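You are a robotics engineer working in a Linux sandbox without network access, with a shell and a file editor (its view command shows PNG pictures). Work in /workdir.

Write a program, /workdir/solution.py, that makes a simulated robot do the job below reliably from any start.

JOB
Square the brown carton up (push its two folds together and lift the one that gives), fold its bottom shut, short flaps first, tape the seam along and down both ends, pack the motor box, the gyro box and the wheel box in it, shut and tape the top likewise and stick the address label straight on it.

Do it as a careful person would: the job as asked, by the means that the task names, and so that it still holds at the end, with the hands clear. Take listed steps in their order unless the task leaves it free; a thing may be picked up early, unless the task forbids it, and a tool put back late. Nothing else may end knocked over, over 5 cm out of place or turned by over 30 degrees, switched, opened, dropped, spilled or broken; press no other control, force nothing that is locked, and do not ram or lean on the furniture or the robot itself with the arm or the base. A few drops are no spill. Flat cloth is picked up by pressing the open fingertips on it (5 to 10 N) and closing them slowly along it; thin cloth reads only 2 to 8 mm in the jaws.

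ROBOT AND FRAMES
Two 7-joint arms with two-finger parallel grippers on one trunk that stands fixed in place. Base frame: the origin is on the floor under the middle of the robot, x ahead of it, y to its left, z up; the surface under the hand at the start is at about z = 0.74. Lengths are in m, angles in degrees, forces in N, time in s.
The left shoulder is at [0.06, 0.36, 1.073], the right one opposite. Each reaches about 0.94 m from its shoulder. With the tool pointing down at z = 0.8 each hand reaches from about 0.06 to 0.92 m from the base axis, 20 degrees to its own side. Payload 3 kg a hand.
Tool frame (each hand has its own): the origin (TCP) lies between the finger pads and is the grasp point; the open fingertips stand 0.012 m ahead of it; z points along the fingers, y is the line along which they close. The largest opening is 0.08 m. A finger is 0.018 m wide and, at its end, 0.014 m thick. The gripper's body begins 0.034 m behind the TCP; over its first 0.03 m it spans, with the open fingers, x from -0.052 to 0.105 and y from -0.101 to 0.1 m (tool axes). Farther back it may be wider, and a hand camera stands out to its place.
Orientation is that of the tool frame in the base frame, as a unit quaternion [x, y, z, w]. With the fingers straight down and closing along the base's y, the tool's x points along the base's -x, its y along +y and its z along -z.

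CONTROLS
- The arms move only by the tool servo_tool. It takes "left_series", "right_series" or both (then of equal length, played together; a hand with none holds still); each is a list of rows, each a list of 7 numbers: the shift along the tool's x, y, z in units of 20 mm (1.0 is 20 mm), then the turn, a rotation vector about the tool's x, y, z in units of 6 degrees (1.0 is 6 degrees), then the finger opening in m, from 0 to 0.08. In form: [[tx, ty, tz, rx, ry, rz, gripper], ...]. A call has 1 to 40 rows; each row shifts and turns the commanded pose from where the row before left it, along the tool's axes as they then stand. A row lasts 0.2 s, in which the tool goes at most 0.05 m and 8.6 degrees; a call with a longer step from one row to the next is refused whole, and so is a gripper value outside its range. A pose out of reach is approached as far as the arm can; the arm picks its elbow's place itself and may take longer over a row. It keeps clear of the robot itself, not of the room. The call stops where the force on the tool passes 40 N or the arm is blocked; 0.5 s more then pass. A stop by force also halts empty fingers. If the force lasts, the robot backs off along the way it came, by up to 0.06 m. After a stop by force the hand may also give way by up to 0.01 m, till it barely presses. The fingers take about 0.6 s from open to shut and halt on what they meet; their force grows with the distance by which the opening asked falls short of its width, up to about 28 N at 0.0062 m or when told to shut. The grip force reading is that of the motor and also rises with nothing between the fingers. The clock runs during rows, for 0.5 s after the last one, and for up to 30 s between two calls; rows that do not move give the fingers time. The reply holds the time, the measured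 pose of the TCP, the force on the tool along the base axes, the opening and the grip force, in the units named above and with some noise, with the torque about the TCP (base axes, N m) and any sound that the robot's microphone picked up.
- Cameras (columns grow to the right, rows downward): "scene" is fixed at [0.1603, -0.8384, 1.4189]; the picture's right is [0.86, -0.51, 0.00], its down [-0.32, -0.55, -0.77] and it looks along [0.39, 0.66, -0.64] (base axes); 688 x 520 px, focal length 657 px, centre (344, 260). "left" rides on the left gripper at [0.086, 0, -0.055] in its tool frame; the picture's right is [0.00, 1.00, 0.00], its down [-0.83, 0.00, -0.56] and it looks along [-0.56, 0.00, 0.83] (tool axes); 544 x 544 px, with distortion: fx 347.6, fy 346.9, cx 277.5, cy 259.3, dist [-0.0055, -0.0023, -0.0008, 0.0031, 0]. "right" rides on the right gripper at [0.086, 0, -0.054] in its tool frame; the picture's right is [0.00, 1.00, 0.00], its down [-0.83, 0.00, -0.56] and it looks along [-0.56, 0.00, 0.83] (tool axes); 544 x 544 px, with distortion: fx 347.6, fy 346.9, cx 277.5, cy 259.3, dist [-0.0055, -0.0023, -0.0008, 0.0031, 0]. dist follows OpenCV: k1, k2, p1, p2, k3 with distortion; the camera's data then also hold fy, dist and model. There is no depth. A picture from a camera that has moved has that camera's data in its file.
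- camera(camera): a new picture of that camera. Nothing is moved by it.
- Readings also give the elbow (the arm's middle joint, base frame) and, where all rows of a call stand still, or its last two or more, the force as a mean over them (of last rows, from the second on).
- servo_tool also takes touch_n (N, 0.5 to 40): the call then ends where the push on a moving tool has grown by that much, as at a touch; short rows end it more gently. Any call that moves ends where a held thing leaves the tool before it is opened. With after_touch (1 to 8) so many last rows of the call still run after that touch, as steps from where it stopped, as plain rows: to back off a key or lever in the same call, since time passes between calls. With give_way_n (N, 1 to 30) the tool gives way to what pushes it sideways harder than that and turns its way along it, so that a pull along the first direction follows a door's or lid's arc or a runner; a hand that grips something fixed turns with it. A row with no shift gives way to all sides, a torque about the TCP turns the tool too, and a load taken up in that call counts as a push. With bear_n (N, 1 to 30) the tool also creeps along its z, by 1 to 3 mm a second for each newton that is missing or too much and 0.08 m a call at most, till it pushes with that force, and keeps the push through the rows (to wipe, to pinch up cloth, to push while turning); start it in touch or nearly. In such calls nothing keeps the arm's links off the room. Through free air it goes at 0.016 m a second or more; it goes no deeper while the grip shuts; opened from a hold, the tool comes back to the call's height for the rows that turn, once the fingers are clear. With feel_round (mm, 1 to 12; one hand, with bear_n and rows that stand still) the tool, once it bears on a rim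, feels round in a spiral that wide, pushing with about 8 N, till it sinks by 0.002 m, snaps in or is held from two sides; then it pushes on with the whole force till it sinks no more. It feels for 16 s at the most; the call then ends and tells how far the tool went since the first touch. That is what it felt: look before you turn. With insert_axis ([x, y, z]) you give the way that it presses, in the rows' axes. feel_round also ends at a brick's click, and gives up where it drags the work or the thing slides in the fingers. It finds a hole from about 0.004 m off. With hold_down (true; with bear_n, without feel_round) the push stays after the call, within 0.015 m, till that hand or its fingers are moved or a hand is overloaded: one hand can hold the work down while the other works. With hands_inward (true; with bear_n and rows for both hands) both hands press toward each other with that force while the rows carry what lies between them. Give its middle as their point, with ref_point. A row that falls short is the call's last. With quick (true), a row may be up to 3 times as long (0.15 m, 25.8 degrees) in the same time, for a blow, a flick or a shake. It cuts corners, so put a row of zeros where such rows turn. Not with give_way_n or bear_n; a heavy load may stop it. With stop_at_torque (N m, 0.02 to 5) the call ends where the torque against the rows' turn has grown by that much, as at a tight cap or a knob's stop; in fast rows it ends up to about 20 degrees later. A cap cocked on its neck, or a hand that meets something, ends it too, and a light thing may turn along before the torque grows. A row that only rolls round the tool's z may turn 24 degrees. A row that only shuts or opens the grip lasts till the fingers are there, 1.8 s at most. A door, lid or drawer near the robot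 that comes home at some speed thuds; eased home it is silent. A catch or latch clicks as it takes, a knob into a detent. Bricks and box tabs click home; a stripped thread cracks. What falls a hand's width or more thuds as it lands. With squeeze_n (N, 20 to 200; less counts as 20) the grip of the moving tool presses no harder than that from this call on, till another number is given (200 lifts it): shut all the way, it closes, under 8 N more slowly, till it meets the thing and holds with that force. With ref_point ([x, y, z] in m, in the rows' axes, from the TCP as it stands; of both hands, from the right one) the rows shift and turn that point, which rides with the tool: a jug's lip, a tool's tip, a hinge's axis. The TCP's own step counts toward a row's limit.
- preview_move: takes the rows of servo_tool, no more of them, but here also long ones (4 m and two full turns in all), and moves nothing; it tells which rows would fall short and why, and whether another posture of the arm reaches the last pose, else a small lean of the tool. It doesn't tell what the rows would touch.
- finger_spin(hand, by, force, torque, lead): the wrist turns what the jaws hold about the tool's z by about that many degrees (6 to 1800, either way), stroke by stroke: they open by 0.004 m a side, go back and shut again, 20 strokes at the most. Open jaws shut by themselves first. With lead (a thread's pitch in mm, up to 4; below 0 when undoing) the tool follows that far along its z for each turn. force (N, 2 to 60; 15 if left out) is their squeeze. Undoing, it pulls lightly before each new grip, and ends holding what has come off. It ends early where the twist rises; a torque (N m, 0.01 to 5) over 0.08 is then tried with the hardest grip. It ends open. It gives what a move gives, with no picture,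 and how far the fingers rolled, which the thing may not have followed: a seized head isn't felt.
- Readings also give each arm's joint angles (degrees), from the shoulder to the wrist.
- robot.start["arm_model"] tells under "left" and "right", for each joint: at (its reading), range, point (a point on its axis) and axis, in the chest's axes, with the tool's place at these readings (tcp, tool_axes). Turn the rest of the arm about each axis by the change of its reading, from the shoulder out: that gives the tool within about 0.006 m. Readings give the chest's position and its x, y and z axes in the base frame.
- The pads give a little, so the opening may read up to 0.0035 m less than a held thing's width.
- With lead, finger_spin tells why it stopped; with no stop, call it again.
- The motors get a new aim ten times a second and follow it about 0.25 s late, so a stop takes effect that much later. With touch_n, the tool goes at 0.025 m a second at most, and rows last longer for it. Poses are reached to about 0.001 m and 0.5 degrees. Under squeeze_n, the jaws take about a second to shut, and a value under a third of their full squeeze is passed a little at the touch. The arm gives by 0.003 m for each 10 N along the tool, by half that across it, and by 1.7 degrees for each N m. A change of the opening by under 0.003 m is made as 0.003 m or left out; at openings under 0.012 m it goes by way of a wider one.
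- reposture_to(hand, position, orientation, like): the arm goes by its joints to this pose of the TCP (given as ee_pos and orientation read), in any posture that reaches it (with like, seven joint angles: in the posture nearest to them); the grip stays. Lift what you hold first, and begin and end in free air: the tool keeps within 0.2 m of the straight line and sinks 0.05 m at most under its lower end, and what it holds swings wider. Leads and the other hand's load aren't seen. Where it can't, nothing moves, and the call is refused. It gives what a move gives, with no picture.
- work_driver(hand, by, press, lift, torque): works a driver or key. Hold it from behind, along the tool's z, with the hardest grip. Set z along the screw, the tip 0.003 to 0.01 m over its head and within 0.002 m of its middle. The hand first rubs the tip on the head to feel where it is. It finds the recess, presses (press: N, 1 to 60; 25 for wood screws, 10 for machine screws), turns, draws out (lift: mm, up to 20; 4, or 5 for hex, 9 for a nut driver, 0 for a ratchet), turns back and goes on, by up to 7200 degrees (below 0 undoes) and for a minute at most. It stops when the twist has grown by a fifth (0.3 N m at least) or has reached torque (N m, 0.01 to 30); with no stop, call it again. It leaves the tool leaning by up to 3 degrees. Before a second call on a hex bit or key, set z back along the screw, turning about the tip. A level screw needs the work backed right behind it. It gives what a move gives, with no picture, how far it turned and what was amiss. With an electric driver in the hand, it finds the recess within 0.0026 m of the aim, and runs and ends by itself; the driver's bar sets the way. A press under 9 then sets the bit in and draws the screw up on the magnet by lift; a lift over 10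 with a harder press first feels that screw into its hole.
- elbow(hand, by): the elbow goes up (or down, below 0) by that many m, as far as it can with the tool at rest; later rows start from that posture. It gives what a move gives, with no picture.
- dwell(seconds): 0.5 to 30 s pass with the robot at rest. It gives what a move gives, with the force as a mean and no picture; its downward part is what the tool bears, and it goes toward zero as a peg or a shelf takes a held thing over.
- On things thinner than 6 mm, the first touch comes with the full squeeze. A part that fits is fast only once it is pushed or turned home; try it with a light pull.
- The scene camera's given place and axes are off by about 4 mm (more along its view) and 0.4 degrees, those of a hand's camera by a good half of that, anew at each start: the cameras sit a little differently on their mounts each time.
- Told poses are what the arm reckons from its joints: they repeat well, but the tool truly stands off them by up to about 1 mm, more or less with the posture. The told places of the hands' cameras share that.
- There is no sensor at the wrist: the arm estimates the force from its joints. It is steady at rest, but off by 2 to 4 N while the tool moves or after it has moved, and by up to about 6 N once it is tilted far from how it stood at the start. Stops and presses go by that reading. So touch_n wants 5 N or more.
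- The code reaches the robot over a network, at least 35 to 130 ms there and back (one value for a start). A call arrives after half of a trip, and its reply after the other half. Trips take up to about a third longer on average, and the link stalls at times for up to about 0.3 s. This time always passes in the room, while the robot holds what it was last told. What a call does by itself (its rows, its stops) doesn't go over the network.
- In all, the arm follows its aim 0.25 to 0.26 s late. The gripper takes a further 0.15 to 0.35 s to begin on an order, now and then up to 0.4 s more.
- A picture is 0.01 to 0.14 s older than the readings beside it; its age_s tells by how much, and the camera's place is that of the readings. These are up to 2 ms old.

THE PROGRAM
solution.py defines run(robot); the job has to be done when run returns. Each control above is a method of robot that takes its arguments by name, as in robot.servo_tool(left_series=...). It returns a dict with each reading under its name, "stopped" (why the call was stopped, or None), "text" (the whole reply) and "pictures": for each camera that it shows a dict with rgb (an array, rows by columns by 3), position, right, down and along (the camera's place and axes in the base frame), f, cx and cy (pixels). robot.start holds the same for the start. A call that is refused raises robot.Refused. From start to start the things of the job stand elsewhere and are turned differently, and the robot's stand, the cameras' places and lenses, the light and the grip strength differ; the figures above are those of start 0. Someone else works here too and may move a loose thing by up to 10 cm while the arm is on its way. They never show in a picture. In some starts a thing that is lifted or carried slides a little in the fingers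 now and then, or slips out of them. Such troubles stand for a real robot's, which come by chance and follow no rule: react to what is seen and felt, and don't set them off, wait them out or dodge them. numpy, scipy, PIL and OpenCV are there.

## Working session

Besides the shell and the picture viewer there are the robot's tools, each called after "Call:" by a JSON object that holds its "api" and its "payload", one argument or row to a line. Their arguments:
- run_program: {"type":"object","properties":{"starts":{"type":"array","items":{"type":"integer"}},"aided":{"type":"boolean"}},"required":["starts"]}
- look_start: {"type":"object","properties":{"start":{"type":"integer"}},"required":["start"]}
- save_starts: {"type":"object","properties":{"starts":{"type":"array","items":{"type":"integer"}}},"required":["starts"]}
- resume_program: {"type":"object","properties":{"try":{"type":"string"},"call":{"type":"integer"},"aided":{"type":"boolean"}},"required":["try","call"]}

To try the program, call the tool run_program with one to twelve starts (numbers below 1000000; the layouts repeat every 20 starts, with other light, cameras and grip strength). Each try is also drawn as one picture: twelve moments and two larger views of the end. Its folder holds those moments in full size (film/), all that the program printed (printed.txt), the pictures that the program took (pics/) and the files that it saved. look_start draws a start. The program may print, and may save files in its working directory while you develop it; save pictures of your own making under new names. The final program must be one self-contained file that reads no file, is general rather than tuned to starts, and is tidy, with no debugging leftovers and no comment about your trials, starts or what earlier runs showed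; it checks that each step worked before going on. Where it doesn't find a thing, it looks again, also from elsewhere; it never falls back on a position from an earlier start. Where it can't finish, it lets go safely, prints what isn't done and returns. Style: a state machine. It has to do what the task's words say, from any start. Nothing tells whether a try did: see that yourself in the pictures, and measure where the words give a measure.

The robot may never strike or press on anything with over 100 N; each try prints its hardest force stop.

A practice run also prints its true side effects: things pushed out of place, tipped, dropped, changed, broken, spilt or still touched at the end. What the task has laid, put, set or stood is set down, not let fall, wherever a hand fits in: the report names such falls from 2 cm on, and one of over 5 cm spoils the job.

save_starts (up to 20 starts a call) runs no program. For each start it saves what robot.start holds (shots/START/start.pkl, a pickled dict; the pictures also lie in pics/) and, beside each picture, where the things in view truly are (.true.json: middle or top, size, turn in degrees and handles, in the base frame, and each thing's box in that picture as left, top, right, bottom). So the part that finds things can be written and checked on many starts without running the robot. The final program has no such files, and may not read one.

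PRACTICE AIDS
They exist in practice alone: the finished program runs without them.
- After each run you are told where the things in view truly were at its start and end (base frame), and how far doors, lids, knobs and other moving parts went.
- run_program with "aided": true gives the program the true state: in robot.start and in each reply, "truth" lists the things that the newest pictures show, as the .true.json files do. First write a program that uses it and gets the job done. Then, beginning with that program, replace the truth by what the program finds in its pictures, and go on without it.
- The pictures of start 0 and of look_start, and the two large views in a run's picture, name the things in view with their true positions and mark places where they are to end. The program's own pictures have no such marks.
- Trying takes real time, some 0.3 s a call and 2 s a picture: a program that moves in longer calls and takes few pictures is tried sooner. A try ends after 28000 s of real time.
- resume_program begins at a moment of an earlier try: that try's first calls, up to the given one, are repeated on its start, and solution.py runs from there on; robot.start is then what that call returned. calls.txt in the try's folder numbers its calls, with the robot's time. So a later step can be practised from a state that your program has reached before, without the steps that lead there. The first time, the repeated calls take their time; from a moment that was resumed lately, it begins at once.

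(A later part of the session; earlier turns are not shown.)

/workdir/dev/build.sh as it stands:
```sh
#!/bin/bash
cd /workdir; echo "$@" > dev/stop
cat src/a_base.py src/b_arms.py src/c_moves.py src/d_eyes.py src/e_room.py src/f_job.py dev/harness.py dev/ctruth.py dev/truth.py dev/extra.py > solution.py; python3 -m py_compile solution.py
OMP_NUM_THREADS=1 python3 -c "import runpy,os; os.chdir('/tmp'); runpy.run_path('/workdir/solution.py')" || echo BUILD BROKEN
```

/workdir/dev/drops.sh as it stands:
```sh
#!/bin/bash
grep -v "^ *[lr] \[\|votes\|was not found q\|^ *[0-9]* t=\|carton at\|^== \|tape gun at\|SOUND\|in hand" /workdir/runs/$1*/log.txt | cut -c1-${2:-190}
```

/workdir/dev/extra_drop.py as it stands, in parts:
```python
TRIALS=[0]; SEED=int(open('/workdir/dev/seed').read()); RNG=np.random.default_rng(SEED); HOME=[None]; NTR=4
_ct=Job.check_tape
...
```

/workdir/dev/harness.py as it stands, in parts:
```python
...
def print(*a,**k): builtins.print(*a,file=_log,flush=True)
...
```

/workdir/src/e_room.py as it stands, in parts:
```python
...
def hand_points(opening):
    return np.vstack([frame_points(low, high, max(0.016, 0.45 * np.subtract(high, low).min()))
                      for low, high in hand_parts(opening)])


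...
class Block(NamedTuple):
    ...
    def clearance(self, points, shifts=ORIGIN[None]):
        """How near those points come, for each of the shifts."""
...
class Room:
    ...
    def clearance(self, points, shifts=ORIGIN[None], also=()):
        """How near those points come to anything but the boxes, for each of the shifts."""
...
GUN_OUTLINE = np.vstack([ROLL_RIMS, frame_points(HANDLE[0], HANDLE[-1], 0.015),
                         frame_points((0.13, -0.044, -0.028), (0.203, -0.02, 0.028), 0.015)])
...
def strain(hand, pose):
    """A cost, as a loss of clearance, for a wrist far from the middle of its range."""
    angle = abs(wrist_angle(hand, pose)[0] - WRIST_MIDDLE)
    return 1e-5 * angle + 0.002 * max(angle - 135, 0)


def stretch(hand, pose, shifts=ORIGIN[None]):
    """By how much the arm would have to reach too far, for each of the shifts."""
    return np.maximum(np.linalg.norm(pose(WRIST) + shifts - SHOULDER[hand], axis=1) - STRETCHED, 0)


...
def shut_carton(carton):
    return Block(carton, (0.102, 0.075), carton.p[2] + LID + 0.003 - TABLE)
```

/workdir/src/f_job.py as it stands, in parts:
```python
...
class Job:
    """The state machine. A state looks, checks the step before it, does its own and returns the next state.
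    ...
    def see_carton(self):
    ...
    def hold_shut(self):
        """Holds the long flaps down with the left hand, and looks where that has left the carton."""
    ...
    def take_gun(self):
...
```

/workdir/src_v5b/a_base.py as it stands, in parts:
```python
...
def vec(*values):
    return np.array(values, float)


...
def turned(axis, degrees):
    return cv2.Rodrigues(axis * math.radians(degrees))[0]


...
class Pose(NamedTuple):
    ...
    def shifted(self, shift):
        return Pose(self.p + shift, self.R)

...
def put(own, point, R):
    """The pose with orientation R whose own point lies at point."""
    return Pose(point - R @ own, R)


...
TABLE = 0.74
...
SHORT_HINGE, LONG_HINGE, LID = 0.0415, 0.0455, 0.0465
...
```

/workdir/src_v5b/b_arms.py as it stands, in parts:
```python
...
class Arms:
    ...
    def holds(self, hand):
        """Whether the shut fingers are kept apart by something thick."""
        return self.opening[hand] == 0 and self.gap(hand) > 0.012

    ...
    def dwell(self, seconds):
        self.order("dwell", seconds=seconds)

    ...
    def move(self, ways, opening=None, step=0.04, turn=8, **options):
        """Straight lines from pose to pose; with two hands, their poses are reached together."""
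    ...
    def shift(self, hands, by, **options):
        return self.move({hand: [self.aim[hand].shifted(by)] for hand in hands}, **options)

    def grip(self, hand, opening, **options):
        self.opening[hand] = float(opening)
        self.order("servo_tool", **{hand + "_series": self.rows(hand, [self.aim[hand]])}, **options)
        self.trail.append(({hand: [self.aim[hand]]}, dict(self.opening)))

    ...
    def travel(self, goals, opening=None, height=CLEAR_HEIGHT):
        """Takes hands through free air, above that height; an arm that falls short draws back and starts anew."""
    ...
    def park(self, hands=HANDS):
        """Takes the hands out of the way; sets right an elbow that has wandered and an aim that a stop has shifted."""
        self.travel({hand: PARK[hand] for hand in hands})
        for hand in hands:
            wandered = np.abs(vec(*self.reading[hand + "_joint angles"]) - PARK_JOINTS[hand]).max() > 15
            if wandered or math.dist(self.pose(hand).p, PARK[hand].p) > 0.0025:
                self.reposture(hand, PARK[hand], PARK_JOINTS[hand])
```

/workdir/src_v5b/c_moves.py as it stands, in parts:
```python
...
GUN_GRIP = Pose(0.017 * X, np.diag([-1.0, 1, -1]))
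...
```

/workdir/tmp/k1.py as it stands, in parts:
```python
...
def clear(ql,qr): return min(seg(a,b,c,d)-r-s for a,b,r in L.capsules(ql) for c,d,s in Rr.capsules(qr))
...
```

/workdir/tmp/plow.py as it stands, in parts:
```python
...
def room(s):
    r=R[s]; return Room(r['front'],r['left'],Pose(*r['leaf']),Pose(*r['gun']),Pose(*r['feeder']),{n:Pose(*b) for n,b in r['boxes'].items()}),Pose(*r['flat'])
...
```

Call:
{"api": "resume_program", "payload": {
  "try": "164_start354",
  "call": 474,
  "aided": true
}}

```text
start 354: the program crashed; ended at 883 s after 0 calls; force stops 4, the hardest at 42 N; side effects: none; picture: runs/171_start354/film.png
truly, at the start (base frame, m): brown carton middle [0.451, -0.052, 0.742], turned -111.0 degrees; motor box middle [0.435, 0.248, 0.758], turned -165.0 degrees; brown carton inside top [0.415, -0.038, 0.811], turned -111.0 degrees; gyro box middle [0.339, 0.238, 0.753], turned 61.0 degrees; wheel box middle [0.358, 0.141, 0.755], turned 167.0 degrees; address label middle [0.562, 0.187, 0.815], turned -53.0 degrees; brown carton back top flap middle [0.475, -0.206, 0.75], turned to 0.0 degrees (shut 90.0, open 0.0); label feeder middle [0.592, 0.21, 0.777], turned -53.0 degrees; brown carton right top flap middle [0.462, -0.231, 0.744], turned to -0.0 degrees (shut 90.0, open 0.0); brown carton front top flap middle [0.525, -0.081, 0.742], turned to 0.0 degrees (shut 90.0, open 0.0); carton leaflet middle [0.79, -0.147, 0.873], turned -86.0 degrees; red tape gun middle [0.471, -0.362, 0.769], turned -7.0 degrees; brown carton back wall middle [0.402, -0.178, 0.75], turned to 178.0 degrees (shut 90.0, open 0.0); brown carton left top flap middle [0.531, -0.054, 0.748], turned to 0.0 degrees (shut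 90.0, open 0.0); brown carton right wall middle [0.392, -0.203, 0.744], turned to 2.0 degrees (shut 90.0, open 0.0); brown carton left wall middle [0.461, -0.026, 0.748], turned to 2.0 degrees (shut 90.0, open 0.0)
truly, at the end (base frame, m): brown carton middle [0.486, -0.049, 0.853], turned -160.0 degrees; motor box middle [0.435, 0.248, 0.758], turned -165.0 degrees; gyro box middle [0.339, 0.238, 0.753], turned 61.0 degrees; wheel box middle [0.324, 0.14, 0.755], turned 168.0 degrees; address label middle [0.562, 0.187, 0.815], turned -53.0 degrees; brown carton back bottom flap middle [0.519, -0.155, 0.918], turned to 53.3 degrees (shut 90.0, open 0.0); brown carton left bottom flap middle [0.566, -0.092, 0.892], turned to 92.8 degrees (shut 90.0, open 0.0); brown carton front bottom flap middle [0.496, -0.075, 0.918], turned to 53.4 degrees (shut 90.0, open 0.0); brown carton back wall middle [0.528, -0.181, 0.853], turned to 92.5 degrees (shut 90.0, open 0.0); label feeder middle [0.592, 0.21, 0.777], turned -53.0 degrees; brown carton left wall middle [0.598, -0.082, 0.853], turned to 87.5 degrees (shut 90.0, open 0.0); brown carton right bottom flap middle [0.449, -0.137, 0.892], turned to 92.2 degrees (shut 90.0, open 0.0); carton leaflet middle [0.797, -0.144, 0.873], turned -85.0 degrees; brown carton back top flap middle [0.528, -0.18, 0.774], turned to 1.9 degrees (shut 90.0, open 0.0); brown carton left top flap middle [0.598, -0.082, 0.778], turned to 0.0 degrees (shut 90.0, open 0.0); brown carton front top flap middle [0.486, -0.049, 0.774], turned to 0.5 degrees (shut 90.0, open 0.0)
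truly, parts that move: brown carton back top flap turns from 90 (shut) to 0 (open) degrees: 0 at the start, -0.3 to 3.2 on the way, 1.9 at the end; brown carton right top flap turns from 90 (shut) to 0 (open) degrees: -0 at the start, -0 to -0 on the way, -0 at the end; brown carton front top flap turns from 90 (shut) to 0 (open) degrees: 0 at the start, -1.5 to 1.9 on the way, 0.5 at the end; brown carton back wall turns from 90 (shut) to 0 (open) degrees: 178 at the start, 45.8 to 178 on the way, 92.5 at the end; brown carton left top flap turns from 90 (shut) to 0 (open) degrees: 0 at the start, 0 to 0 on the way, 0 at the end; brown carton right wall turns from 90 (shut) to 0 (open) degrees: 2 at the start, 2 to 134.2 on the way, 87.5 at the end; brown carton left wall turns from 90 (shut) to 0 (open) degrees: 2 at the start, 2 to 134.2 on the way, 87.5 at the end; brown carton left bottom flap turns from 90 (shut) to 0 (open) degrees: 0 at the start, 0 to 155.8 on the way, 92.8 at the end
Traceback (most recent call last):
  File "solution.py", line 2454, in run
    job=Job(Spy(robot)); job.robot=job.arms.robot; SPY[0]=job.robot; job.robot.job=job; state=resume(job); first=state is not None; state=state or job.survey
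                                                                                              ~~~~~~^^^^^
  File "solution.py", line 2381, in resume
    raise RuntimeError('no checkpoint')
RuntimeError: no checkpoint
```

```bash
cd /workdir; grep -v "was not found q" runs/171_start354/log.txt | cut -c1-220
```

```text
(no output)
```

```bash
cd /workdir; echo 164_start354/ck_474_find_gun.pkl > dev/hint
```

```text
(no output)
```

Call:
{"api": "resume_program", "payload": {
  "try": "164_start354",
  "call": 474,
  "aided": true
}}

```text
start 354: the program ran to its end; ended at 919 s after 24 calls; force stops 0; side effects: none; picture: runs/172_start354/film.png
truly, at the start (base frame, m): brown carton middle [0.451, -0.052, 0.742], turned -111.0 degrees; motor box middle [0.435, 0.248, 0.758], turned -165.0 degrees; brown carton inside top [0.415, -0.038, 0.811], turned -111.0 degrees; gyro box middle [0.339, 0.238, 0.753], turned 61.0 degrees; wheel box middle [0.358, 0.141, 0.755], turned 167.0 degrees; address label middle [0.562, 0.187, 0.815], turned -53.0 degrees; brown carton back top flap middle [0.475, -0.206, 0.75], turned to 0.0 degrees (shut 90.0, open 0.0); label feeder middle [0.592, 0.21, 0.777], turned -53.0 degrees; brown carton right top flap middle [0.462, -0.231, 0.744], turned to -0.0 degrees (shut 90.0, open 0.0); brown carton front top flap middle [0.525, -0.081, 0.742], turned to 0.0 degrees (shut 90.0, open 0.0); carton leaflet middle [0.79, -0.147, 0.873], turned -86.0 degrees; red tape gun middle [0.471, -0.362, 0.769], turned -7.0 degrees; brown carton back wall middle [0.402, -0.178, 0.75], turned to 178.0 degrees (shut 90.0, open 0.0); brown carton left top flap middle [0.531, -0.054, 0.748], turned to 0.0 degrees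 (shut 90.0, open 0.0); brown carton right wall middle [0.392, -0.203, 0.744], turned to 2.0 degrees (shut 90.0, open 0.0); brown carton left wall middle [0.461, -0.026, 0.748], turned to 2.0 degrees (shut 90.0, open 0.0)
truly, at the end (base frame, m): brown carton middle [0.486, -0.049, 0.853], turned -160.0 degrees; motor box middle [0.435, 0.248, 0.758], turned -165.0 degrees; brown carton inside top [0.51, -0.114, 0.892], turned -160.0 degrees; gyro box middle [0.339, 0.238, 0.753], turned 61.0 degrees; wheel box middle [0.324, 0.14, 0.755], turned 168.0 degrees; address label middle [0.562, 0.187, 0.815], turned -53.0 degrees; new propeller middle [0.449, -0.51, 0.765], turned 0.0 degrees; label feeder middle [0.592, 0.21, 0.777], turned -53.0 degrees; thick washer middle [0.354, -0.602, 0.751], turned 90.0 degrees; brown carton front bottom flap middle [0.496, -0.075, 0.918], turned to 53.4 degrees (shut 90.0, open 0.0); red tape gun middle [0.486, -0.346, 0.769], turned -13.0 degrees; knurled nut middle [0.354, -0.654, 0.753], turned 90.0 degrees; spinner cone middle [0.354, -0.714, 0.771], turned 90.0 degrees; brown carton left bottom flap middle [0.566, -0.092, 0.892], turned to 92.8 degrees (shut 90.0, open 0.0); brown carton back bottom flap middle [0.519, -0.155, 0.918], turned to 53.3 degrees (shut 90.0, open 0.0); brown carton back wall middle [0.528, -0.181, 0.853], turned to 92.5 degrees (shut 90.0, open 0.0)
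truly, parts that move: brown carton back top flap turns from 90 (shut) to 0 (open) degrees: 0 at the start, 0 to 1.9 on the way, 1.9 at the end; brown carton right top flap turns from 90 (shut) to 0 (open) degrees: -0 at the start, -0 to -0 on the way, -0 at the end; brown carton front top flap turns from 90 (shut) to 0 (open) degrees: 0 at the start, 0 to 0.5 on the way, 0.5 at the end; brown carton back wall turns from 90 (shut) to 0 (open) degrees: 178 at the start, 92.5 to 178 on the way, 92.5 at the end; brown carton left top flap turns from 90 (shut) to 0 (open) degrees: 0 at the start, 0 to 0 on the way, 0 at the end; brown carton right wall turns from 90 (shut) to 0 (open) degrees: 2 at the start, 2 to 87.5 on the way, 87.5 at the end; brown carton left wall turns from 90 (shut) to 0 (open) degrees: 2 at the start, 2 to 87.5 on the way, 87.5 at the end; brown carton back bottom flap turns from 90 (shut) to 0 (open) degrees: 53.3 at the start, 53.3 to 53.3 on the way, 53.3 at the end
```

```bash
cd /workdir; grep -v "was not found q" runs/172_start354/log.txt | cut -c1-220
```

```text
dt -3.2000000000000455 [ 0.0038  0.0001  0.0009 -0.1656 -0.1368 -0.0851]
resumed /workdir/runs/164_start354/ck_474_find_gun.pkl
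   NOTE 475 ['right hand out of reach, approached as far as the arm can: row 2 (row 2: the arm is stretched; short by 0.044 m and 4.0 degrees)']
   487 carton at 0.508 -0.115 21 flaps 90 90 90 90 (93 92 53 53) err   0.9   0.2   0.9 sh 87.5 q0.88
   487 tape gun at 0.521 -0.346 -13 votes 23479 q0.68
   487 tape gun at 0.505 -0.318 36 votes 6787 q0.51
   487 tape gun at 0.519 -0.350 -2 votes 8842 q0.54
   487 tape gun at 0.515 -0.348 -1 votes 8254 q0.50
   497 tape gun at 0.521 -0.346 -14 votes 62197 q0.87
   497 tape gun at 0.523 -0.343 8 votes 17110 q0.49
   497 tape gun at 0.516 -0.360 -9 votes 30801 q0.68
   497 tape gun at 0.515 -0.362 -10 votes 30930 q0.69
   FOUND upright [ 0.485  -0.3467  0.769 ] -14 true [0.486, -0.346, 0.769] -13.0 0
== check_tape call 498 t=919
end 498 918.8 not done: ['tape the bottom', 'pack the motor box', 'pack the gyro box', 'pack the wheel box', 'fold the top shut', 'tape the top', 'stick the label on']
```

```bash
cd /workdir; rm -f dev/hint; cat dev/extra_lean.py > dev/extra.py; cat >> dev/extra.py <<'P'
TRIALS=[0]; SEED=int(open('/workdir/dev/seed').read()); RNG=np.random.default_rng(SEED); NTR=4
def check_tape(self):
    if TRIALS[0]>=NTR: return None
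    self.hold_shut(); self.take_gun(); return self.put_gun_back
Job.check_tape=check_tape
Job.tape=lambda self:self.put_gun_back
_pgb=Job.put_gun_back
def put_gun_back(self):
    A=self.arms; U=RNG.uniform
    if A.holds(RIGHT):
        TRIALS[0]+=1; self.visits.clear(); self.troubles.clear(); c=self.carton
        for _ in range(300):
            th,ph,ps=U(30,65),U(-50,50),c.yaw-90+U(-25,65)
            g=put(-0.1*X,c(vec(U(-0.07,0.06),-0.071-U(-0.01,0.02),0)),turned(Z,ps)@turned(Y,th)@turned(X,ph))
            g=g.shifted((TABLE+0.012-g(GUN_OUTLINE)[:,2].min())*Z); P=g@GUN_GRIP
            pts=np.vstack([g(GUN_OUTLINE),P(hand_points(0.06))])
            if self.room.clearance(pts,also=[shut_carton(c)])[0]>0.004 and strain(RIGHT,P)<0.002: break
        try:
            A.travel({RIGHT:P.shifted(0.03*Z)},height=1.1); A.move({RIGHT:[P]},step=0.01)
        except Trouble as e: print('staging',e)
        A.grip(RIGHT,0.07); A.dwell(2)
        try: A.shift([RIGHT],-0.08*A.aim[RIGHT].R[:,2],step=0.02)
        except Trouble as e: print('staging',e)
        print('#### LEAN',TRIALS[0],np.round([th,ph,ps]),'home',self.room.gun.p,round(self.room.gun.yaw))
    return _pgb(self)
Job.put_gun_back=put_gun_back
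P
cp dev/extra.py dev/extra_stage.py; echo 1 > dev/seed; bash dev/build.sh; ls runs/166_start367 | grep take_gun
```

```text
ck_142_take_gun.pkl
ck_350_take_gun.pkl
ck_418_take_gun.pkl
ck_512_take_gun.pkl
```

Call:
{"api": "resume_program", "payload": {
  "try": "166_start367",
  "call": 142,
  "aided": true
}}

```text
start 367: the program ran to its end; ended at 1176 s after 523 calls; force stops 0; side effects: none; picture: runs/173_start367/film.png
truly, at the start (base frame, m): motor box middle [0.399, 0.09, 0.758], turned -112.0 degrees; brown carton inside top [0.456, -0.182, 0.811], turned -34.0 degrees; gyro box middle [0.395, 0.19, 0.753], turned -49.0 degrees; wheel box middle [0.516, 0.189, 0.755], turned 9.0 degrees; address label middle [0.607, 0.17, 0.815], turned -90.0 degrees; label feeder middle [0.645, 0.17, 0.777], turned -90.0 degrees; brown carton back bottom flap middle [0.546, -0.29, 0.75], turned to 0.0 degrees (shut 90.0, open 0.0); red tape gun middle [0.508, -0.439, 0.769], turned 9.0 degrees; brown carton back wall middle [0.59, -0.224, 0.75], turned to 178.0 degrees (shut 90.0, open 0.0); brown carton front bottom flap middle [0.434, -0.216, 0.742], turned to 0.0 degrees (shut 90.0, open 0.0); brown carton left bottom flap middle [0.413, -0.197, 0.748], turned to 0.0 degrees (shut 90.0, open 0.0); yellow video lead middle [0.68, 0.525, 0.743]; brown carton left wall middle [0.454, -0.134, 0.748], turned to 2.0 degrees (shut 90.0, open 0.0); brown carton back top flap middle [0.633, -0.158, 0.75], turned to 0.0 degrees (shut 90.0, open 0.0); yellow video plug middle [0.797, 0.502, 0.746], turned -90.0 degrees; brown carton front top flap middle [0.521, -0.084, 0.742], turned to 0.0 degrees (shut 90.0, open 0.0)
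truly, at the end (base frame, m): brown carton middle [0.512, -0.083, 0.853], turned -163.0 degrees; motor box middle [0.399, 0.09, 0.758], turned -112.0 degrees; brown carton inside top [0.532, -0.15, 0.892], turned -163.0 degrees; gyro box middle [0.395, 0.19, 0.753], turned -49.0 degrees; wheel box middle [0.516, 0.189, 0.755], turned 9.0 degrees; address label middle [0.607, 0.17, 0.815], turned -90.0 degrees; new propeller middle [0.499, -0.56, 0.765], turned 0.0 degrees; red tape gun middle [0.531, -0.433, 0.769], turned 10.0 degrees; thick washer middle [0.404, -0.652, 0.751], turned 90.0 degrees; label feeder middle [0.645, 0.17, 0.777], turned -90.0 degrees; knurled nut middle [0.404, -0.704, 0.753], turned 90.0 degrees; brown carton back bottom flap middle [0.538, -0.191, 0.918], turned to 53.2 degrees (shut 90.0, open 0.0); brown carton back wall middle [0.546, -0.218, 0.853], turned to 92.9 degrees (shut 90.0, open 0.0); brown carton front bottom flap middle [0.52, -0.11, 0.918], turned to 53.3 degrees (shut 90.0, open 0.0); spinner cone middle [0.404, -0.764, 0.771], turned 90.0 degrees; brown carton right bottom flap middle [0.47, -0.17, 0.893], turned to 91.5 degrees (shut 90.0, open 0.0)
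truly, parts that move: brown carton back bottom flap turns from 90 (shut) to 0 (open) degrees: 0 at the start, -1.5 to 90.5 on the way, 53.2 at the end; brown carton back wall turns from 90 (shut) to 0 (open) degrees: 178 at the start, 45.8 to 178 on the way, 92.9 at the end; brown carton front bottom flap turns from 90 (shut) to 0 (open) degrees: 0 at the start, 0 to 90.6 on the way, 53.3 at the end; brown carton left bottom flap turns from 90 (shut) to 0 (open) degrees: 0 at the start, 0 to 155.3 on the way, 92.6 at the end; brown carton left wall turns from 90 (shut) to 0 (open) degrees: 2 at the start, 2 to 134.2 on the way, 87.1 at the end; brown carton back top flap turns from 90 (shut) to 0 (open) degrees: 0 at the start, -0.1 to 2.8 on the way, -0 at the end; brown carton front top flap turns from 90 (shut) to 0 (open) degrees: 0 at the start, -1.4 to 1.4 on the way, 1.4 at the end; brown carton left top flap turns from 90 (shut) to 0 (open) degrees: 0 at the start, 0 to 0 on the way, -0 at the end
```

```bash
cd /workdir; bash dev/drops.sh 173 | grep -v "handle pt \[.*dist"
```

```text
resumed /workdir/runs/166_start367/ck_142_take_gun.pkl
#### LEAN 1 [ 45.  33. -60.] home [ 0.4604 -0.465   0.769 ] 10
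put_gun_back: the tape gun was not found
   FOUND on its back [ 0.7329 -0.2014  0.7665] -91 true [0.731, -0.201, 0.767] -92.0 176
   hemmed ([(array([ 0.7232, -0.2364]), -91), (array([ 0.5232, -0.3664]), -151)], np.float64(0.057999999999999996)) 1.0s
   FOUND on its back [ 0.5624 -0.3556  0.7665] -149 true [0.562, -0.353, 0.767] -151.0 176
   hemmed None 0.0s
   FOUND upright [ 0.5142 -0.438   0.769 ] 10 true [0.515, -0.438, 0.769] 9.0 0
   STOP 284 stopped in row 22 (right hand): the held thing left the tool; the commanded pose is now the measured one
staging a thing has slipped out of the fingers
#### LEAN 2 [ 56.   4. -67.] home [ 0.4665 -0.4632  0.769 ] 9
put_gun_back: the tape gun was not found
   FOUND on its back [ 0.7382 -0.1523  0.7665] -88 true [0.736, -0.151, 0.767] -89.0 176
   hemmed ([(array([ 0.7303, -0.1878]), -88), (array([ 0.5603, -0.3878]), -178)], np.float64(0.0691384387633061)) 1.0s
   FOUND on its back [ 0.601  -0.3962  0.7665] -177 true [0.602, -0.393, 0.767] -178.0 176
   hemmed ([(array([ 0.5654, -0.3888]), -177), (array([ 0.5154, -0.3888]), -177)], np.float64(0.0691384387633061)) 1.1s
   FOUND on its back [ 0.5552 -0.397   0.7665] -177 true [0.557, -0.394, 0.767] -178.0 176
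   hemmed None 0.0s
   FOUND upright [ 0.5167 -0.4382  0.769 ] 10 true [0.517, -0.438, 0.769] 10.0 0
#### LEAN 3 [ 46. -37. -60.] home [ 0.4693 -0.4643  0.769 ] 10
put_gun_back: the tape gun was not found
   FOUND on its nose [ 0.551  -0.3096  0.8279] -56 true [0.552, -0.313, 0.827] -58.0 90
   hemmed ([(array([ 0.5598, -0.3225]), -56), (array([ 0.4798, -0.3825]), -56)], np.float64(0.011403411844343533)) 0.7s
   FOUND upright [ 0.4642 -0.3661  0.769 ] -21 true [0.465, -0.365, 0.769] -21.0 0
   hemmed None 0.0s
   FOUND upright [ 0.5226 -0.4351  0.769 ] 10 true [0.523, -0.435, 0.769] 10.0 0
   NOTE 566 ['right hand out of reach, approached as far as the arm can: row 2 (row 2: the arm is stretched; short by 0.005 m and 0.0 degrees)']
staging the right hand fell short
#### LEAN 4 [ 56. -22. -53.] home [ 0.4756 -0.4613  0.769 ] 10
put_gun_back: the tape gun has moved
   FOUND upright [ 0.5409 -0.3651  0.769 ] -16 true [0.541, -0.365, 0.769] -16.0 0
   hemmed ([(array([ 0.5773, -0.366 ]), -16), (array([ 0.5573, -0.386 ]), -16)], np.float64(0.0691384387633061)) 0.9s
   FOUND upright [ 0.5222 -0.3836  0.769 ] -16 true [0.523, -0.383, 0.769] -16.0 0
   hemmed None 0.0s
   FOUND upright [ 0.5306 -0.4331  0.769 ] 11 true [0.531, -0.433, 0.769] 10.0 0
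end 665 1176.5 not done: ['tape the bottom', 'pack the motor box', 'pack the gyro box', 'pack the wheel box', 'fold the top shut', 'tape the top', 'stick the label on']
```

```bash
cd /workdir; python3 - <<'P'
s=open('dev/extra_stage.py').read()
a=s.index("        for _ in range(300):"); b=s.index("        try:\n            A.travel({RIGHT:P.shifted")
s=s[:a]+'''        for _ in range(300):
            ph,ps=U(-25,25),c.yaw-90+U(-10,55); pt=c(vec(U(-0.03,0.06),-0.071,LID+0.016)); sx=U(-0.08,-0.05)
            g=min((put(sx*X,pt,turned(Z,ps)@turned(Y,th)@turned(X,ph)) for th in range(5,70)),key=lambda g:abs(g(GUN_OUTLINE)[:,2].min()-TABLE-0.005))
            P=g@GUN_GRIP; th=-math.degrees(math.asin(g.R[2,0]))
            if self.room.clearance(g(GUN_OUTLINE))[0]>0.004 and self.room.clearance(P(hand_points(0.05)),also=[shut_carton(c)])[0]>0.002 and strain(RIGHT,P)<0.002 and stretch(RIGHT,P)[0]==0: break
        A.park([LEFT])
'''+s[b:].replace('A.grip(RIGHT,0.07)','A.grip(RIGHT,0.045)')
s=s.replace('NTR=4','NTR=3').replace('self.hold_shut(); self.take_gun()','self.see_carton(); self.arms.park(); self.take_gun()')
open('dev/extra_stage.py','w').write(s)
P
cp dev/extra_stage.py dev/extra.py; bash dev/build.sh
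```

```text
(no output)
```

Call:
{"api": "resume_program", "payload": {
  "try": "166_start367",
  "call": 142,
  "aided": true
}}

```text
start 367: the program ran to its end; ended at 856 s after 361 calls; force stops 1, the hardest at 40 N; side effects: none; picture: runs/174_start367/film.png
truly, at the start (base frame, m): motor box middle [0.399, 0.09, 0.758], turned -112.0 degrees; brown carton inside top [0.456, -0.182, 0.811], turned -34.0 degrees; gyro box middle [0.395, 0.19, 0.753], turned -49.0 degrees; wheel box middle [0.516, 0.189, 0.755], turned 9.0 degrees; address label middle [0.607, 0.17, 0.815], turned -90.0 degrees; label feeder middle [0.645, 0.17, 0.777], turned -90.0 degrees; brown carton back bottom flap middle [0.546, -0.29, 0.75], turned to 0.0 degrees (shut 90.0, open 0.0); red tape gun middle [0.508, -0.439, 0.769], turned 9.0 degrees; brown carton back wall middle [0.59, -0.224, 0.75], turned to 178.0 degrees (shut 90.0, open 0.0); brown carton front bottom flap middle [0.434, -0.216, 0.742], turned to 0.0 degrees (shut 90.0, open 0.0); brown carton left bottom flap middle [0.413, -0.197, 0.748], turned to 0.0 degrees (shut 90.0, open 0.0); yellow video lead middle [0.68, 0.525, 0.743]; brown carton left wall middle [0.454, -0.134, 0.748], turned to 2.0 degrees (shut 90.0, open 0.0); brown carton back top flap middle [0.633, -0.158, 0.75], turned to 0.0 degrees (shut 90.0, open 0.0); yellow video plug middle [0.797, 0.502, 0.746], turned -90.0 degrees; brown carton front top flap middle [0.521, -0.084, 0.742], turned to 0.0 degrees (shut 90.0, open 0.0)
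truly, at the end (base frame, m): brown carton middle [0.521, 0.052, 0.853], turned 149.0 degrees; motor box middle [0.396, 0.093, 0.758], turned -116.0 degrees; brown carton inside top [0.485, -0.007, 0.892], turned 149.0 degrees; gyro box middle [0.395, 0.19, 0.753], turned -49.0 degrees; wheel box middle [0.516, 0.189, 0.755], turned 9.0 degrees; address label middle [0.607, 0.17, 0.815], turned -90.0 degrees; brown carton front bottom flap middle [0.507, 0.029, 0.918], turned to 53.1 degrees (shut 90.0, open 0.0); brown carton right bottom flap middle [0.428, 0.025, 0.893], turned to 91.4 degrees (shut 90.0, open 0.0); brown carton right wall middle [0.399, 0.044, 0.853], turned to 87.1 degrees (shut 90.0, open 0.0); new propeller middle [0.499, -0.56, 0.765], turned 0.0 degrees; brown carton back bottom flap middle [0.458, -0.04, 0.918], turned to 52.8 degrees (shut 90.0, open 0.0); red tape gun middle [0.522, -0.433, 0.769], turned 4.0 degrees; brown carton left bottom flap middle [0.537, -0.036, 0.892], turned to 92.5 degrees (shut 90.0, open 0.0); thick washer middle [0.404, -0.652, 0.751], turned 90.0 degrees; brown carton right top flap middle [0.4, 0.044, 0.778], turned to 0.5 degrees (shut 90.0, open 0.0); label feeder middle [0.645, 0.17, 0.777], turned -90.0 degrees
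truly, parts that move: brown carton back bottom flap turns from 90 (shut) to 0 (open) degrees: 0 at the start, 0 to 90.4 on the way, 52.8 at the end; brown carton back wall turns from 90 (shut) to 0 (open) degrees: 178 at the start, 92.3 to 178 on the way, 92.9 at the end; brown carton front bottom flap turns from 90 (shut) to 0 (open) degrees: 0 at the start, 0 to 90.6 on the way, 53.1 at the end; brown carton left bottom flap turns from 90 (shut) to 0 (open) degrees: 0 at the start, 0 to 96.2 on the way, 92.5 at the end; brown carton left wall turns from 90 (shut) to 0 (open) degrees: 2 at the start, 2 to 87.7 on the way, 87.1 at the end; brown carton back top flap turns from 90 (shut) to 0 (open) degrees: 0 at the start, -0.6 to 2.8 on the way, -0.6 at the end; brown carton front top flap turns from 90 (shut) to 0 (open) degrees: 0 at the start, -1.4 to 1.6 on the way, 1.6 at the end; brown carton right bottom flap turns from 90 (shut) to 0 (open) degrees: 92.6 at the start, 91.4 to 92.6 on the way, 91.4 at the end
```

```bash
cd /workdir; bash dev/drops.sh 174 | grep -v "handle pt \[.*dist"
```

```text
resumed /workdir/runs/166_start367/ck_142_take_gun.pkl
#### LEAN 1 [ 34.  -9. -54.] home [ 0.4603 -0.4649  0.769 ] 10
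put_gun_back: the tape gun was not found
   FOUND upright [ 0.5834 -0.3707  0.769 ] -2 true [0.583, -0.37, 0.769] -2.0 0
   hemmed None 0.0s
   FOUND upright [ 0.5136 -0.4378  0.769 ] 10 true [0.514, -0.437, 0.769] 9.0 0
   STOP 252 stopped in row 19 (right hand): the held thing left the tool; the commanded pose is now the measured one
staging a thing has slipped out of the fingers
#### LEAN 2 [ 33.   2. -79.] home [ 0.466  -0.4631  0.769 ] 10
put_gun_back: the tape gun was not found
   FOUND on its back [ 0.6074 -0.2483  0.7665] -28 true [0.606, -0.249, 0.767] -29.0 176
   hemmed ([(array([ 0.6339, -0.2731]), -28), (array([ 0.5839, -0.2831]), -13)], np.float64(0.0691384387633061)) 1.2s
   FOUND on its back [ 0.5542 -0.2642  0.7665] -13 true [0.553, -0.266, 0.767] -14.0 176
   hemmed None 0.0s
   FOUND upright [ 0.5192 -0.4385  0.769 ] 11 true [0.52, -0.438, 0.769] 10.0 0
   STOP 371 stopped in row 8 (right hand): the held thing left the tool; the commanded pose is now the measured one
check_tape: a thing has slipped out of the fingers
#### LEAN 3 [ 33. -17. -70.] home [ 0.4674 -0.4556  0.769 ] 5
put_gun_back: the tape gun was not found
   FOUND upright [ 0.4434 -0.1884  0.769 ] -51 true [0.443, -0.188, 0.769] -51.0 0
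   hemmed ([(array([ 0.4725, -0.2102]), -51), (array([ 0.4525, -0.2602]), -51)], np.float64(0.06913843876330611)) 1.0s
   STOP 434 stopped in row 12 (right hand): the force on the tool passed its limit at 40 N (the readings are from after the stop); the commanded pose is now the measured one
   FOUND upright [ 0.4271 -0.2286  0.769 ] -53 true [0.427, -0.228, 0.769] -53.0 0
   hemmed None 0.0s
   FOUND upright [ 0.5221 -0.4331  0.769 ] 5 true [0.522, -0.433, 0.769] 4.0 0
end 503 856.1 not done: ['tape the bottom', 'pack the motor box', 'pack the gyro box', 'pack the wheel box', 'fold the top shut', 'tape the top', 'stick the label on']
```

```bash
cd /workdir; ls; ls src src_v5b versions dev; wc -l src/*.py; diff -r src src_v5b
```

```text
__pycache__
dev
pics
runs
shots
solution.py
src
src_old1
src_old_064
src_old_104
src_old_106
src_old_114
src_old_118
src_old_131
src_old_136
src_old_137
src_v3
src_v4
src_v4a
src_v5a
src_v5b
start0
tmp
versions
dev:
base1.py
benches.py
bias
brief.py
build.sh
ctruth.py
data.py
drops.sh
dry.py
e1.py
e10.py
e11.py
e12.py
e13.py
e14.py
e15.py
e16.py
e2.py
e3.py
e4.py
e5.py
e6.py
e7.py
e8.py
e9.py
ends.py
env.py
extra.py
extra_drop.py
extra_far.py
extra_lean.py
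extra_plain.py
extra_roller.py
extra_square.py
extra_stage.py
extra_std.py
final.sh
from.sh
harness.py
inside.py
kin.py
last.sh
lay.py
lib0.py
logs.sh
maps.py
mode
mont.py
pics.py
scene.py
seed
show.py
stop
sub.py
tails.sh
track.py
truth.py
vis.py
wrists.py
x1.py
x2.py
x3.py
x4.py
x5.py

src:
a_base.py
b_arms.py
c_moves.py
d_eyes.py
e_room.py
f_job.py

src_v5b:
a_base.py
b_arms.py
c_moves.py
d_eyes.py
e_room.py
f_job.py

versions:
v1_run136.py
v2_run137.py
v3_candidate.py
v3_run142_143.py
v4_run152.py
v5_run165.py
   180 src/a_base.py
   243 src/b_arms.py
   271 src/c_moves.py
   467 src/d_eyes.py
   365 src/e_room.py
   770 src/f_job.py
  2296 total
diff -r src/d_eyes.py src_v5b/d_eyes.py
428,444d427
< def find_leaning_gun(views, xs, ys):
<     """The pose of the gun that leans on something, by its handle alone, whose free end is then the higher one."""
<     def pose(x, y, z, yaw, slant):
<         return put(HANDLE.mean(0), vec(x, y, z), turned(Z, yaw) @ turned(Y, abs(slant)))
< 
<     def model(*values):
<         return [("red", 1, [pose(*values)(HANDLE)])]
< 
<     marks = [mark + z * Z for z in TABLE + span(0, 0.24, 0.03) for mark in spots(views, "red", z, 0.02, xs, ys, 5)]
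<     expect(marks, GUN.name, Unseen)
<     fits = [fit(views, model, [(*mark, yaw, slant) for mark in marks for yaw in range(0, 360, 15)], (0.02,) * 3 + (10, 10))
<             for slant in (15, 40, 65)]
<     values, quality = max(fits, key=lambda fitted: agreement(views, model(*fitted[0]))[0])
<     expect(quality > GUN.least, GUN.name, Unseen)
<     return pose(*values)
< 
< 
diff -r src/e_room.py src_v5b/e_room.py
300,306d299
<     def grasp_of_leaning_gun(self, gun, carton):
<         """The better way round to take it by the end of its handle."""
<         def merit(hand):
<             return self.clearance(hand(hand_points(GUN_OPENING)), also=[shut_carton(carton)])[0] - strain(RIGHT, hand)
< 
<         return max((Pose(gun(HANDLE_END), level(gun).R @ leaning(camera, 12, camera)) for camera in (X, -X)), key=merit)
< 
diff -r src/f_job.py src_v5b/f_job.py
158,161d157
<     def close_views(self, x, y):
<         """Views of that place from three sides."""
<         return [view for attempt in range(3) for view in self.look({LEFT if y > -0.15 else RIGHT: above((x, y), attempt)})]
< 
180c176,177
<         return likeliest(of_table(self.close_views(x, y)), (x - 0.1, x + 0.1), (y - 0.1, y + 0.1))
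---
>         views = [view for attempt in range(3) for view in self.look({LEFT if y > -0.15 else RIGHT: above((x, y), attempt)})]
>         return likeliest(of_table(views), (x - 0.1, x + 0.1), (y - 0.1, y + 0.1))
531d527
<         self.fallback = self.free_gun
533c529
<         lies, self.fallback = gun @ GUN_RESTS[rest], self.find_gun
---
>         lies = gun @ GUN_RESTS[rest]
547,557d542
<     def free_gun(self):
<         """The gun doesn't lie or stand on the bare table; if it leans on something, lifts it away from that."""
<         room, self.fallback = self.room, self.find_gun
<         x, y, _ = find_leaning_gun(self.overview(), (room.front, room.leaflet.p[0] + 0.1), (room.right - 0.1, 0)).p
<         self.arms.park()
<         gun = find_leaning_gun(self.close_views(x, y), (x - 0.12, x + 0.12), (y - 0.12, y + 0.12))
<         self.arms.park()
<         self.lift_gun(room.grasp_of_leaning_gun(gun, self.carton), 0.15 * gun.R[:, 0] * (X + Y))
<         self.lay_gun_down()
<         return self.find_gun
< 
567c552
<     def lift_gun(self, hand, aside=ORIGIN):
---
>     def lift_gun(self, hand):
575c560
<         arms.move({RIGHT: [within_reach(RIGHT, hand.shifted(aside + rise * Z)) for rise in rises]}, step=0.015)
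---
>         arms.move({RIGHT: [within_reach(RIGHT, hand.shifted(rise * Z)) for rise in rises]}, step=0.015)
```

```bash
cd /workdir; cat dev/final.sh; cat dev/build.sh; cat dev/extra.py | head -80; echo ------; cat dev/extra_plain.py; echo -----; cat dev/extra_lean.py
```

```text
#!/bin/bash
cd /workdir; cat src/a_base.py src/b_arms.py src/c_moves.py src/d_eyes.py src/e_room.py src/f_job.py > solution.py
OMP_NUM_THREADS=1 python3 -c "import runpy,os; os.chdir('/tmp'); runpy.run_path('/workdir/solution.py')" || echo BUILD BROKEN
python3 - <<'P'
import ast,collections,re
s=open('/workdir/solution.py').read(); t=ast.parse(s); used=collections.Counter(); defs=[]
for n in ast.walk(t):
    if isinstance(n,ast.Name) and isinstance(n.ctx,ast.Load): used[n.id]+=1
    if isinstance(n,ast.Attribute) and isinstance(n.ctx,ast.Load): used[n.attr]+=1
    if isinstance(n,(ast.FunctionDef,ast.ClassDef)): defs.append(n.name)
    if isinstance(n,ast.Name) and isinstance(n.ctx,ast.Store): defs.append(n.id)
    if isinstance(n,ast.Attribute) and isinstance(n.ctx,ast.Store): defs.append(n.attr)
    if isinstance(n,ast.alias): defs.append(n.asname or n.name)
print('unused:',sorted({d for d in defs if not used[d] and not d.startswith('_')}))
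for n in ast.walk(t):
    if isinstance(n,ast.FunctionDef):
        loads={m.id for m in ast.walk(n) if isinstance(m,ast.Name) and isinstance(m.ctx,ast.Load)}
        st={m.id for m in ast.walk(n) if isinstance(m,ast.Name) and isinstance(m.ctx,ast.Store)}|{a.arg for a in n.args.args}
        u=st-loads-{'_','self'}
        if u: print('unused in',n.name,u)
L=s.split('\n'); print(len(L),'lines; longest',max(map(len,L)),'; over 130:',sum(len(l)>130 for l in L))
P
#!/bin/bash
cd /workdir; echo "$@" > dev/stop
cat src/a_base.py src/b_arms.py src/c_moves.py src/d_eyes.py src/e_room.py src/f_job.py dev/harness.py dev/ctruth.py dev/truth.py dev/extra.py > solution.py; python3 -m py_compile solution.py
OMP_NUM_THREADS=1 python3 -c "import runpy,os; os.chdir('/tmp'); runpy.run_path('/workdir/solution.py')" || echo BUILD BROKEN
_take=Job.tape
def tape(self):
    print('      r [grip force]',self.arms.reading['right_finger_force']); return _take(self)
Job.tape=tape
_flg=find_leaning_gun
def find_leaning_gun(views,*a):
    t=_time.process_time(); g=_flg(views,*a); T=SPY[0].T.get('red tape gun',{})
    print('   LEANING handle pt',g(-0.042*X),'yaw %.0f slant %.0f'%(g.yaw,-math.degrees(math.asin(g.R[2,0]))),'q%.2f'%QUAL[0],'true',T.get('handles'),T.get('centre'),T.get('yaw'),T.get('tilt'),'%.1fs'%(_time.process_time()-t)); return g
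def inhand(self,tag):
    self.robot.keep=False; T={t['name']:t for c in('right','scene') for t in self.robot.camera(camera=c).get('truth',[])}; self.robot.keep=True
    g=T.get('red tape gun'); H=self.arms.pose(RIGHT)
    if g:
        a,b=H.inverse()(g['centre']),H.inverse()(g['handles'][0]); d=vec(*g['centre'])-vec(*g['handles'][0])
        print('     ',tag,'handle pt',np.round(1e3*b),'dist %.1f'%(1e3*np.linalg.norm(b)),'centre',np.round(1e3*a),'world dir',np.round(unit(d),2),'gap %.1f F %.1f z %.3f'%(1e3*self.arms.gap(RIGHT),self.arms.reading['right_finger_force'],H.p[2]))
    else: print('     ',tag,'unseen')
def watched(f):
    def g(self,*a):
        o=self.arms.order
        def order(c,**k):
            o(c,**k)
            if self.arms.holds(RIGHT): inhand(self,'%d'%self.robot.n)
        self.arms.order=order
        try: f(self,*a)
        finally: del self.arms.order
    return g
Job.lift_gun=watched(Job.lift_gun); Job.lay_gun_down=watched(Job.lay_gun_down)
TRIALS=[0]; SEED=int(open('/workdir/dev/seed').read()); RNG=np.random.default_rng(SEED); NTR=3
def check_tape(self):
    if TRIALS[0]>=NTR: return None
    self.see_carton(); self.arms.park(); self.take_gun(); return self.put_gun_back
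Job.check_tape=check_tape
Job.tape=lambda self:self.put_gun_back
_pgb=Job.put_gun_back
def put_gun_back(self):
    A=self.arms; U=RNG.uniform
    if A.holds(RIGHT):
        TRIALS[0]+=1; self.visits.clear(); self.troubles.clear(); c=self.carton
        for _ in range(300):
            ph,ps=U(-25,25),c.yaw-90+U(-10,55); pt=c(vec(U(-0.03,0.06),-0.071,LID+0.016)); sx=U(-0.08,-0.05)
            g=min((put(sx*X,pt,turned(Z,ps)@turned(Y,th)@turned(X,ph)) for th in range(5,70)),key=lambda g:abs(g(GUN_OUTLINE)[:,2].min()-TABLE-0.005))
            P=g@GUN_GRIP; th=-math.degrees(math.asin(g.R[2,0]))
            if self.room.clearance(g(GUN_OUTLINE))[0]>0.004 and self.room.clearance(P(hand_points(0.05)),also=[shut_carton(c)])[0]>0.002 and strain(RIGHT,P)<0.002 and stretch(RIGHT,P)[0]==0: break
        A.park([LEFT])
        try:
            A.travel({RIGHT:P.shifted(0.03*Z)},height=1.1); A.move({RIGHT:[P]},step=0.01)
        except Trouble as e: print('staging',e)
        A.grip(RIGHT,0.045); A.dwell(2)
        try: A.shift([RIGHT],-0.08*A.aim[RIGHT].R[:,2],step=0.02)
        except Trouble as e: print('staging',e)
        print('#### LEAN',TRIALS[0],np.round([th,ph,ps]),'home',self.room.gun.p,round(self.room.gun.yaw))
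    return _pgb(self)
Job.put_gun_back=put_gun_back
------
_take=Job.tape
def tape(self):
    print('      r [grip force]',self.arms.reading['right_finger_force']); return _take(self)
Job.tape=tape
-----
_take=Job.tape
def tape(self):
    print('      r [grip force]',self.arms.reading['right_finger_force']); return _take(self)
Job.tape=tape
_flg=find_leaning_gun
def find_leaning_gun(views,*a):
    t=_time.process_time(); g=_flg(views,*a); T=SPY[0].T.get('red tape gun',{})
    print('   LEANING handle pt',g(-0.042*X),'yaw %.0f slant %.0f'%(g.yaw,-math.degrees(math.asin(g.R[2,0]))),'q%.2f'%QUAL[0],'true',T.get('handles'),T.get('centre'),T.get('yaw'),T.get('tilt'),'%.1fs'%(_time.process_time()-t)); return g
def inhand(self,tag):
    self.robot.keep=False; T={t['name']:t for c in('right','scene') for t in self.robot.camera(camera=c).get('truth',[])}; self.robot.keep=True
    g=T.get('red tape gun'); H=self.arms.pose(RIGHT)
    if g:
        a,b=H.inverse()(g['centre']),H.inverse()(g['handles'][0]); d=vec(*g['centre'])-vec(*g['handles'][0])
        print('     ',tag,'handle pt',np.round(1e3*b),'dist %.1f'%(1e3*np.linalg.norm(b)),'centre',np.round(1e3*a),'world dir',np.round(unit(d),2),'gap %.1f F %.1f z %.3f'%(1e3*self.arms.gap(RIGHT),self.arms.reading['right_finger_force'],H.p[2]))
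    else: print('     ',tag,'unseen')
def watched(f):
    def g(self,*a):
        o=self.arms.order
        def order(c,**k):
            o(c,**k)
            if self.arms.holds(RIGHT): inhand(self,'%d'%self.robot.n)
        self.arms.order=order
        try: f(self,*a)
        finally: del self.arms.order
    return g
Job.lift_gun=watched(Job.lift_gun); Job.lay_gun_down=watched(Job.lay_gun_down)
```

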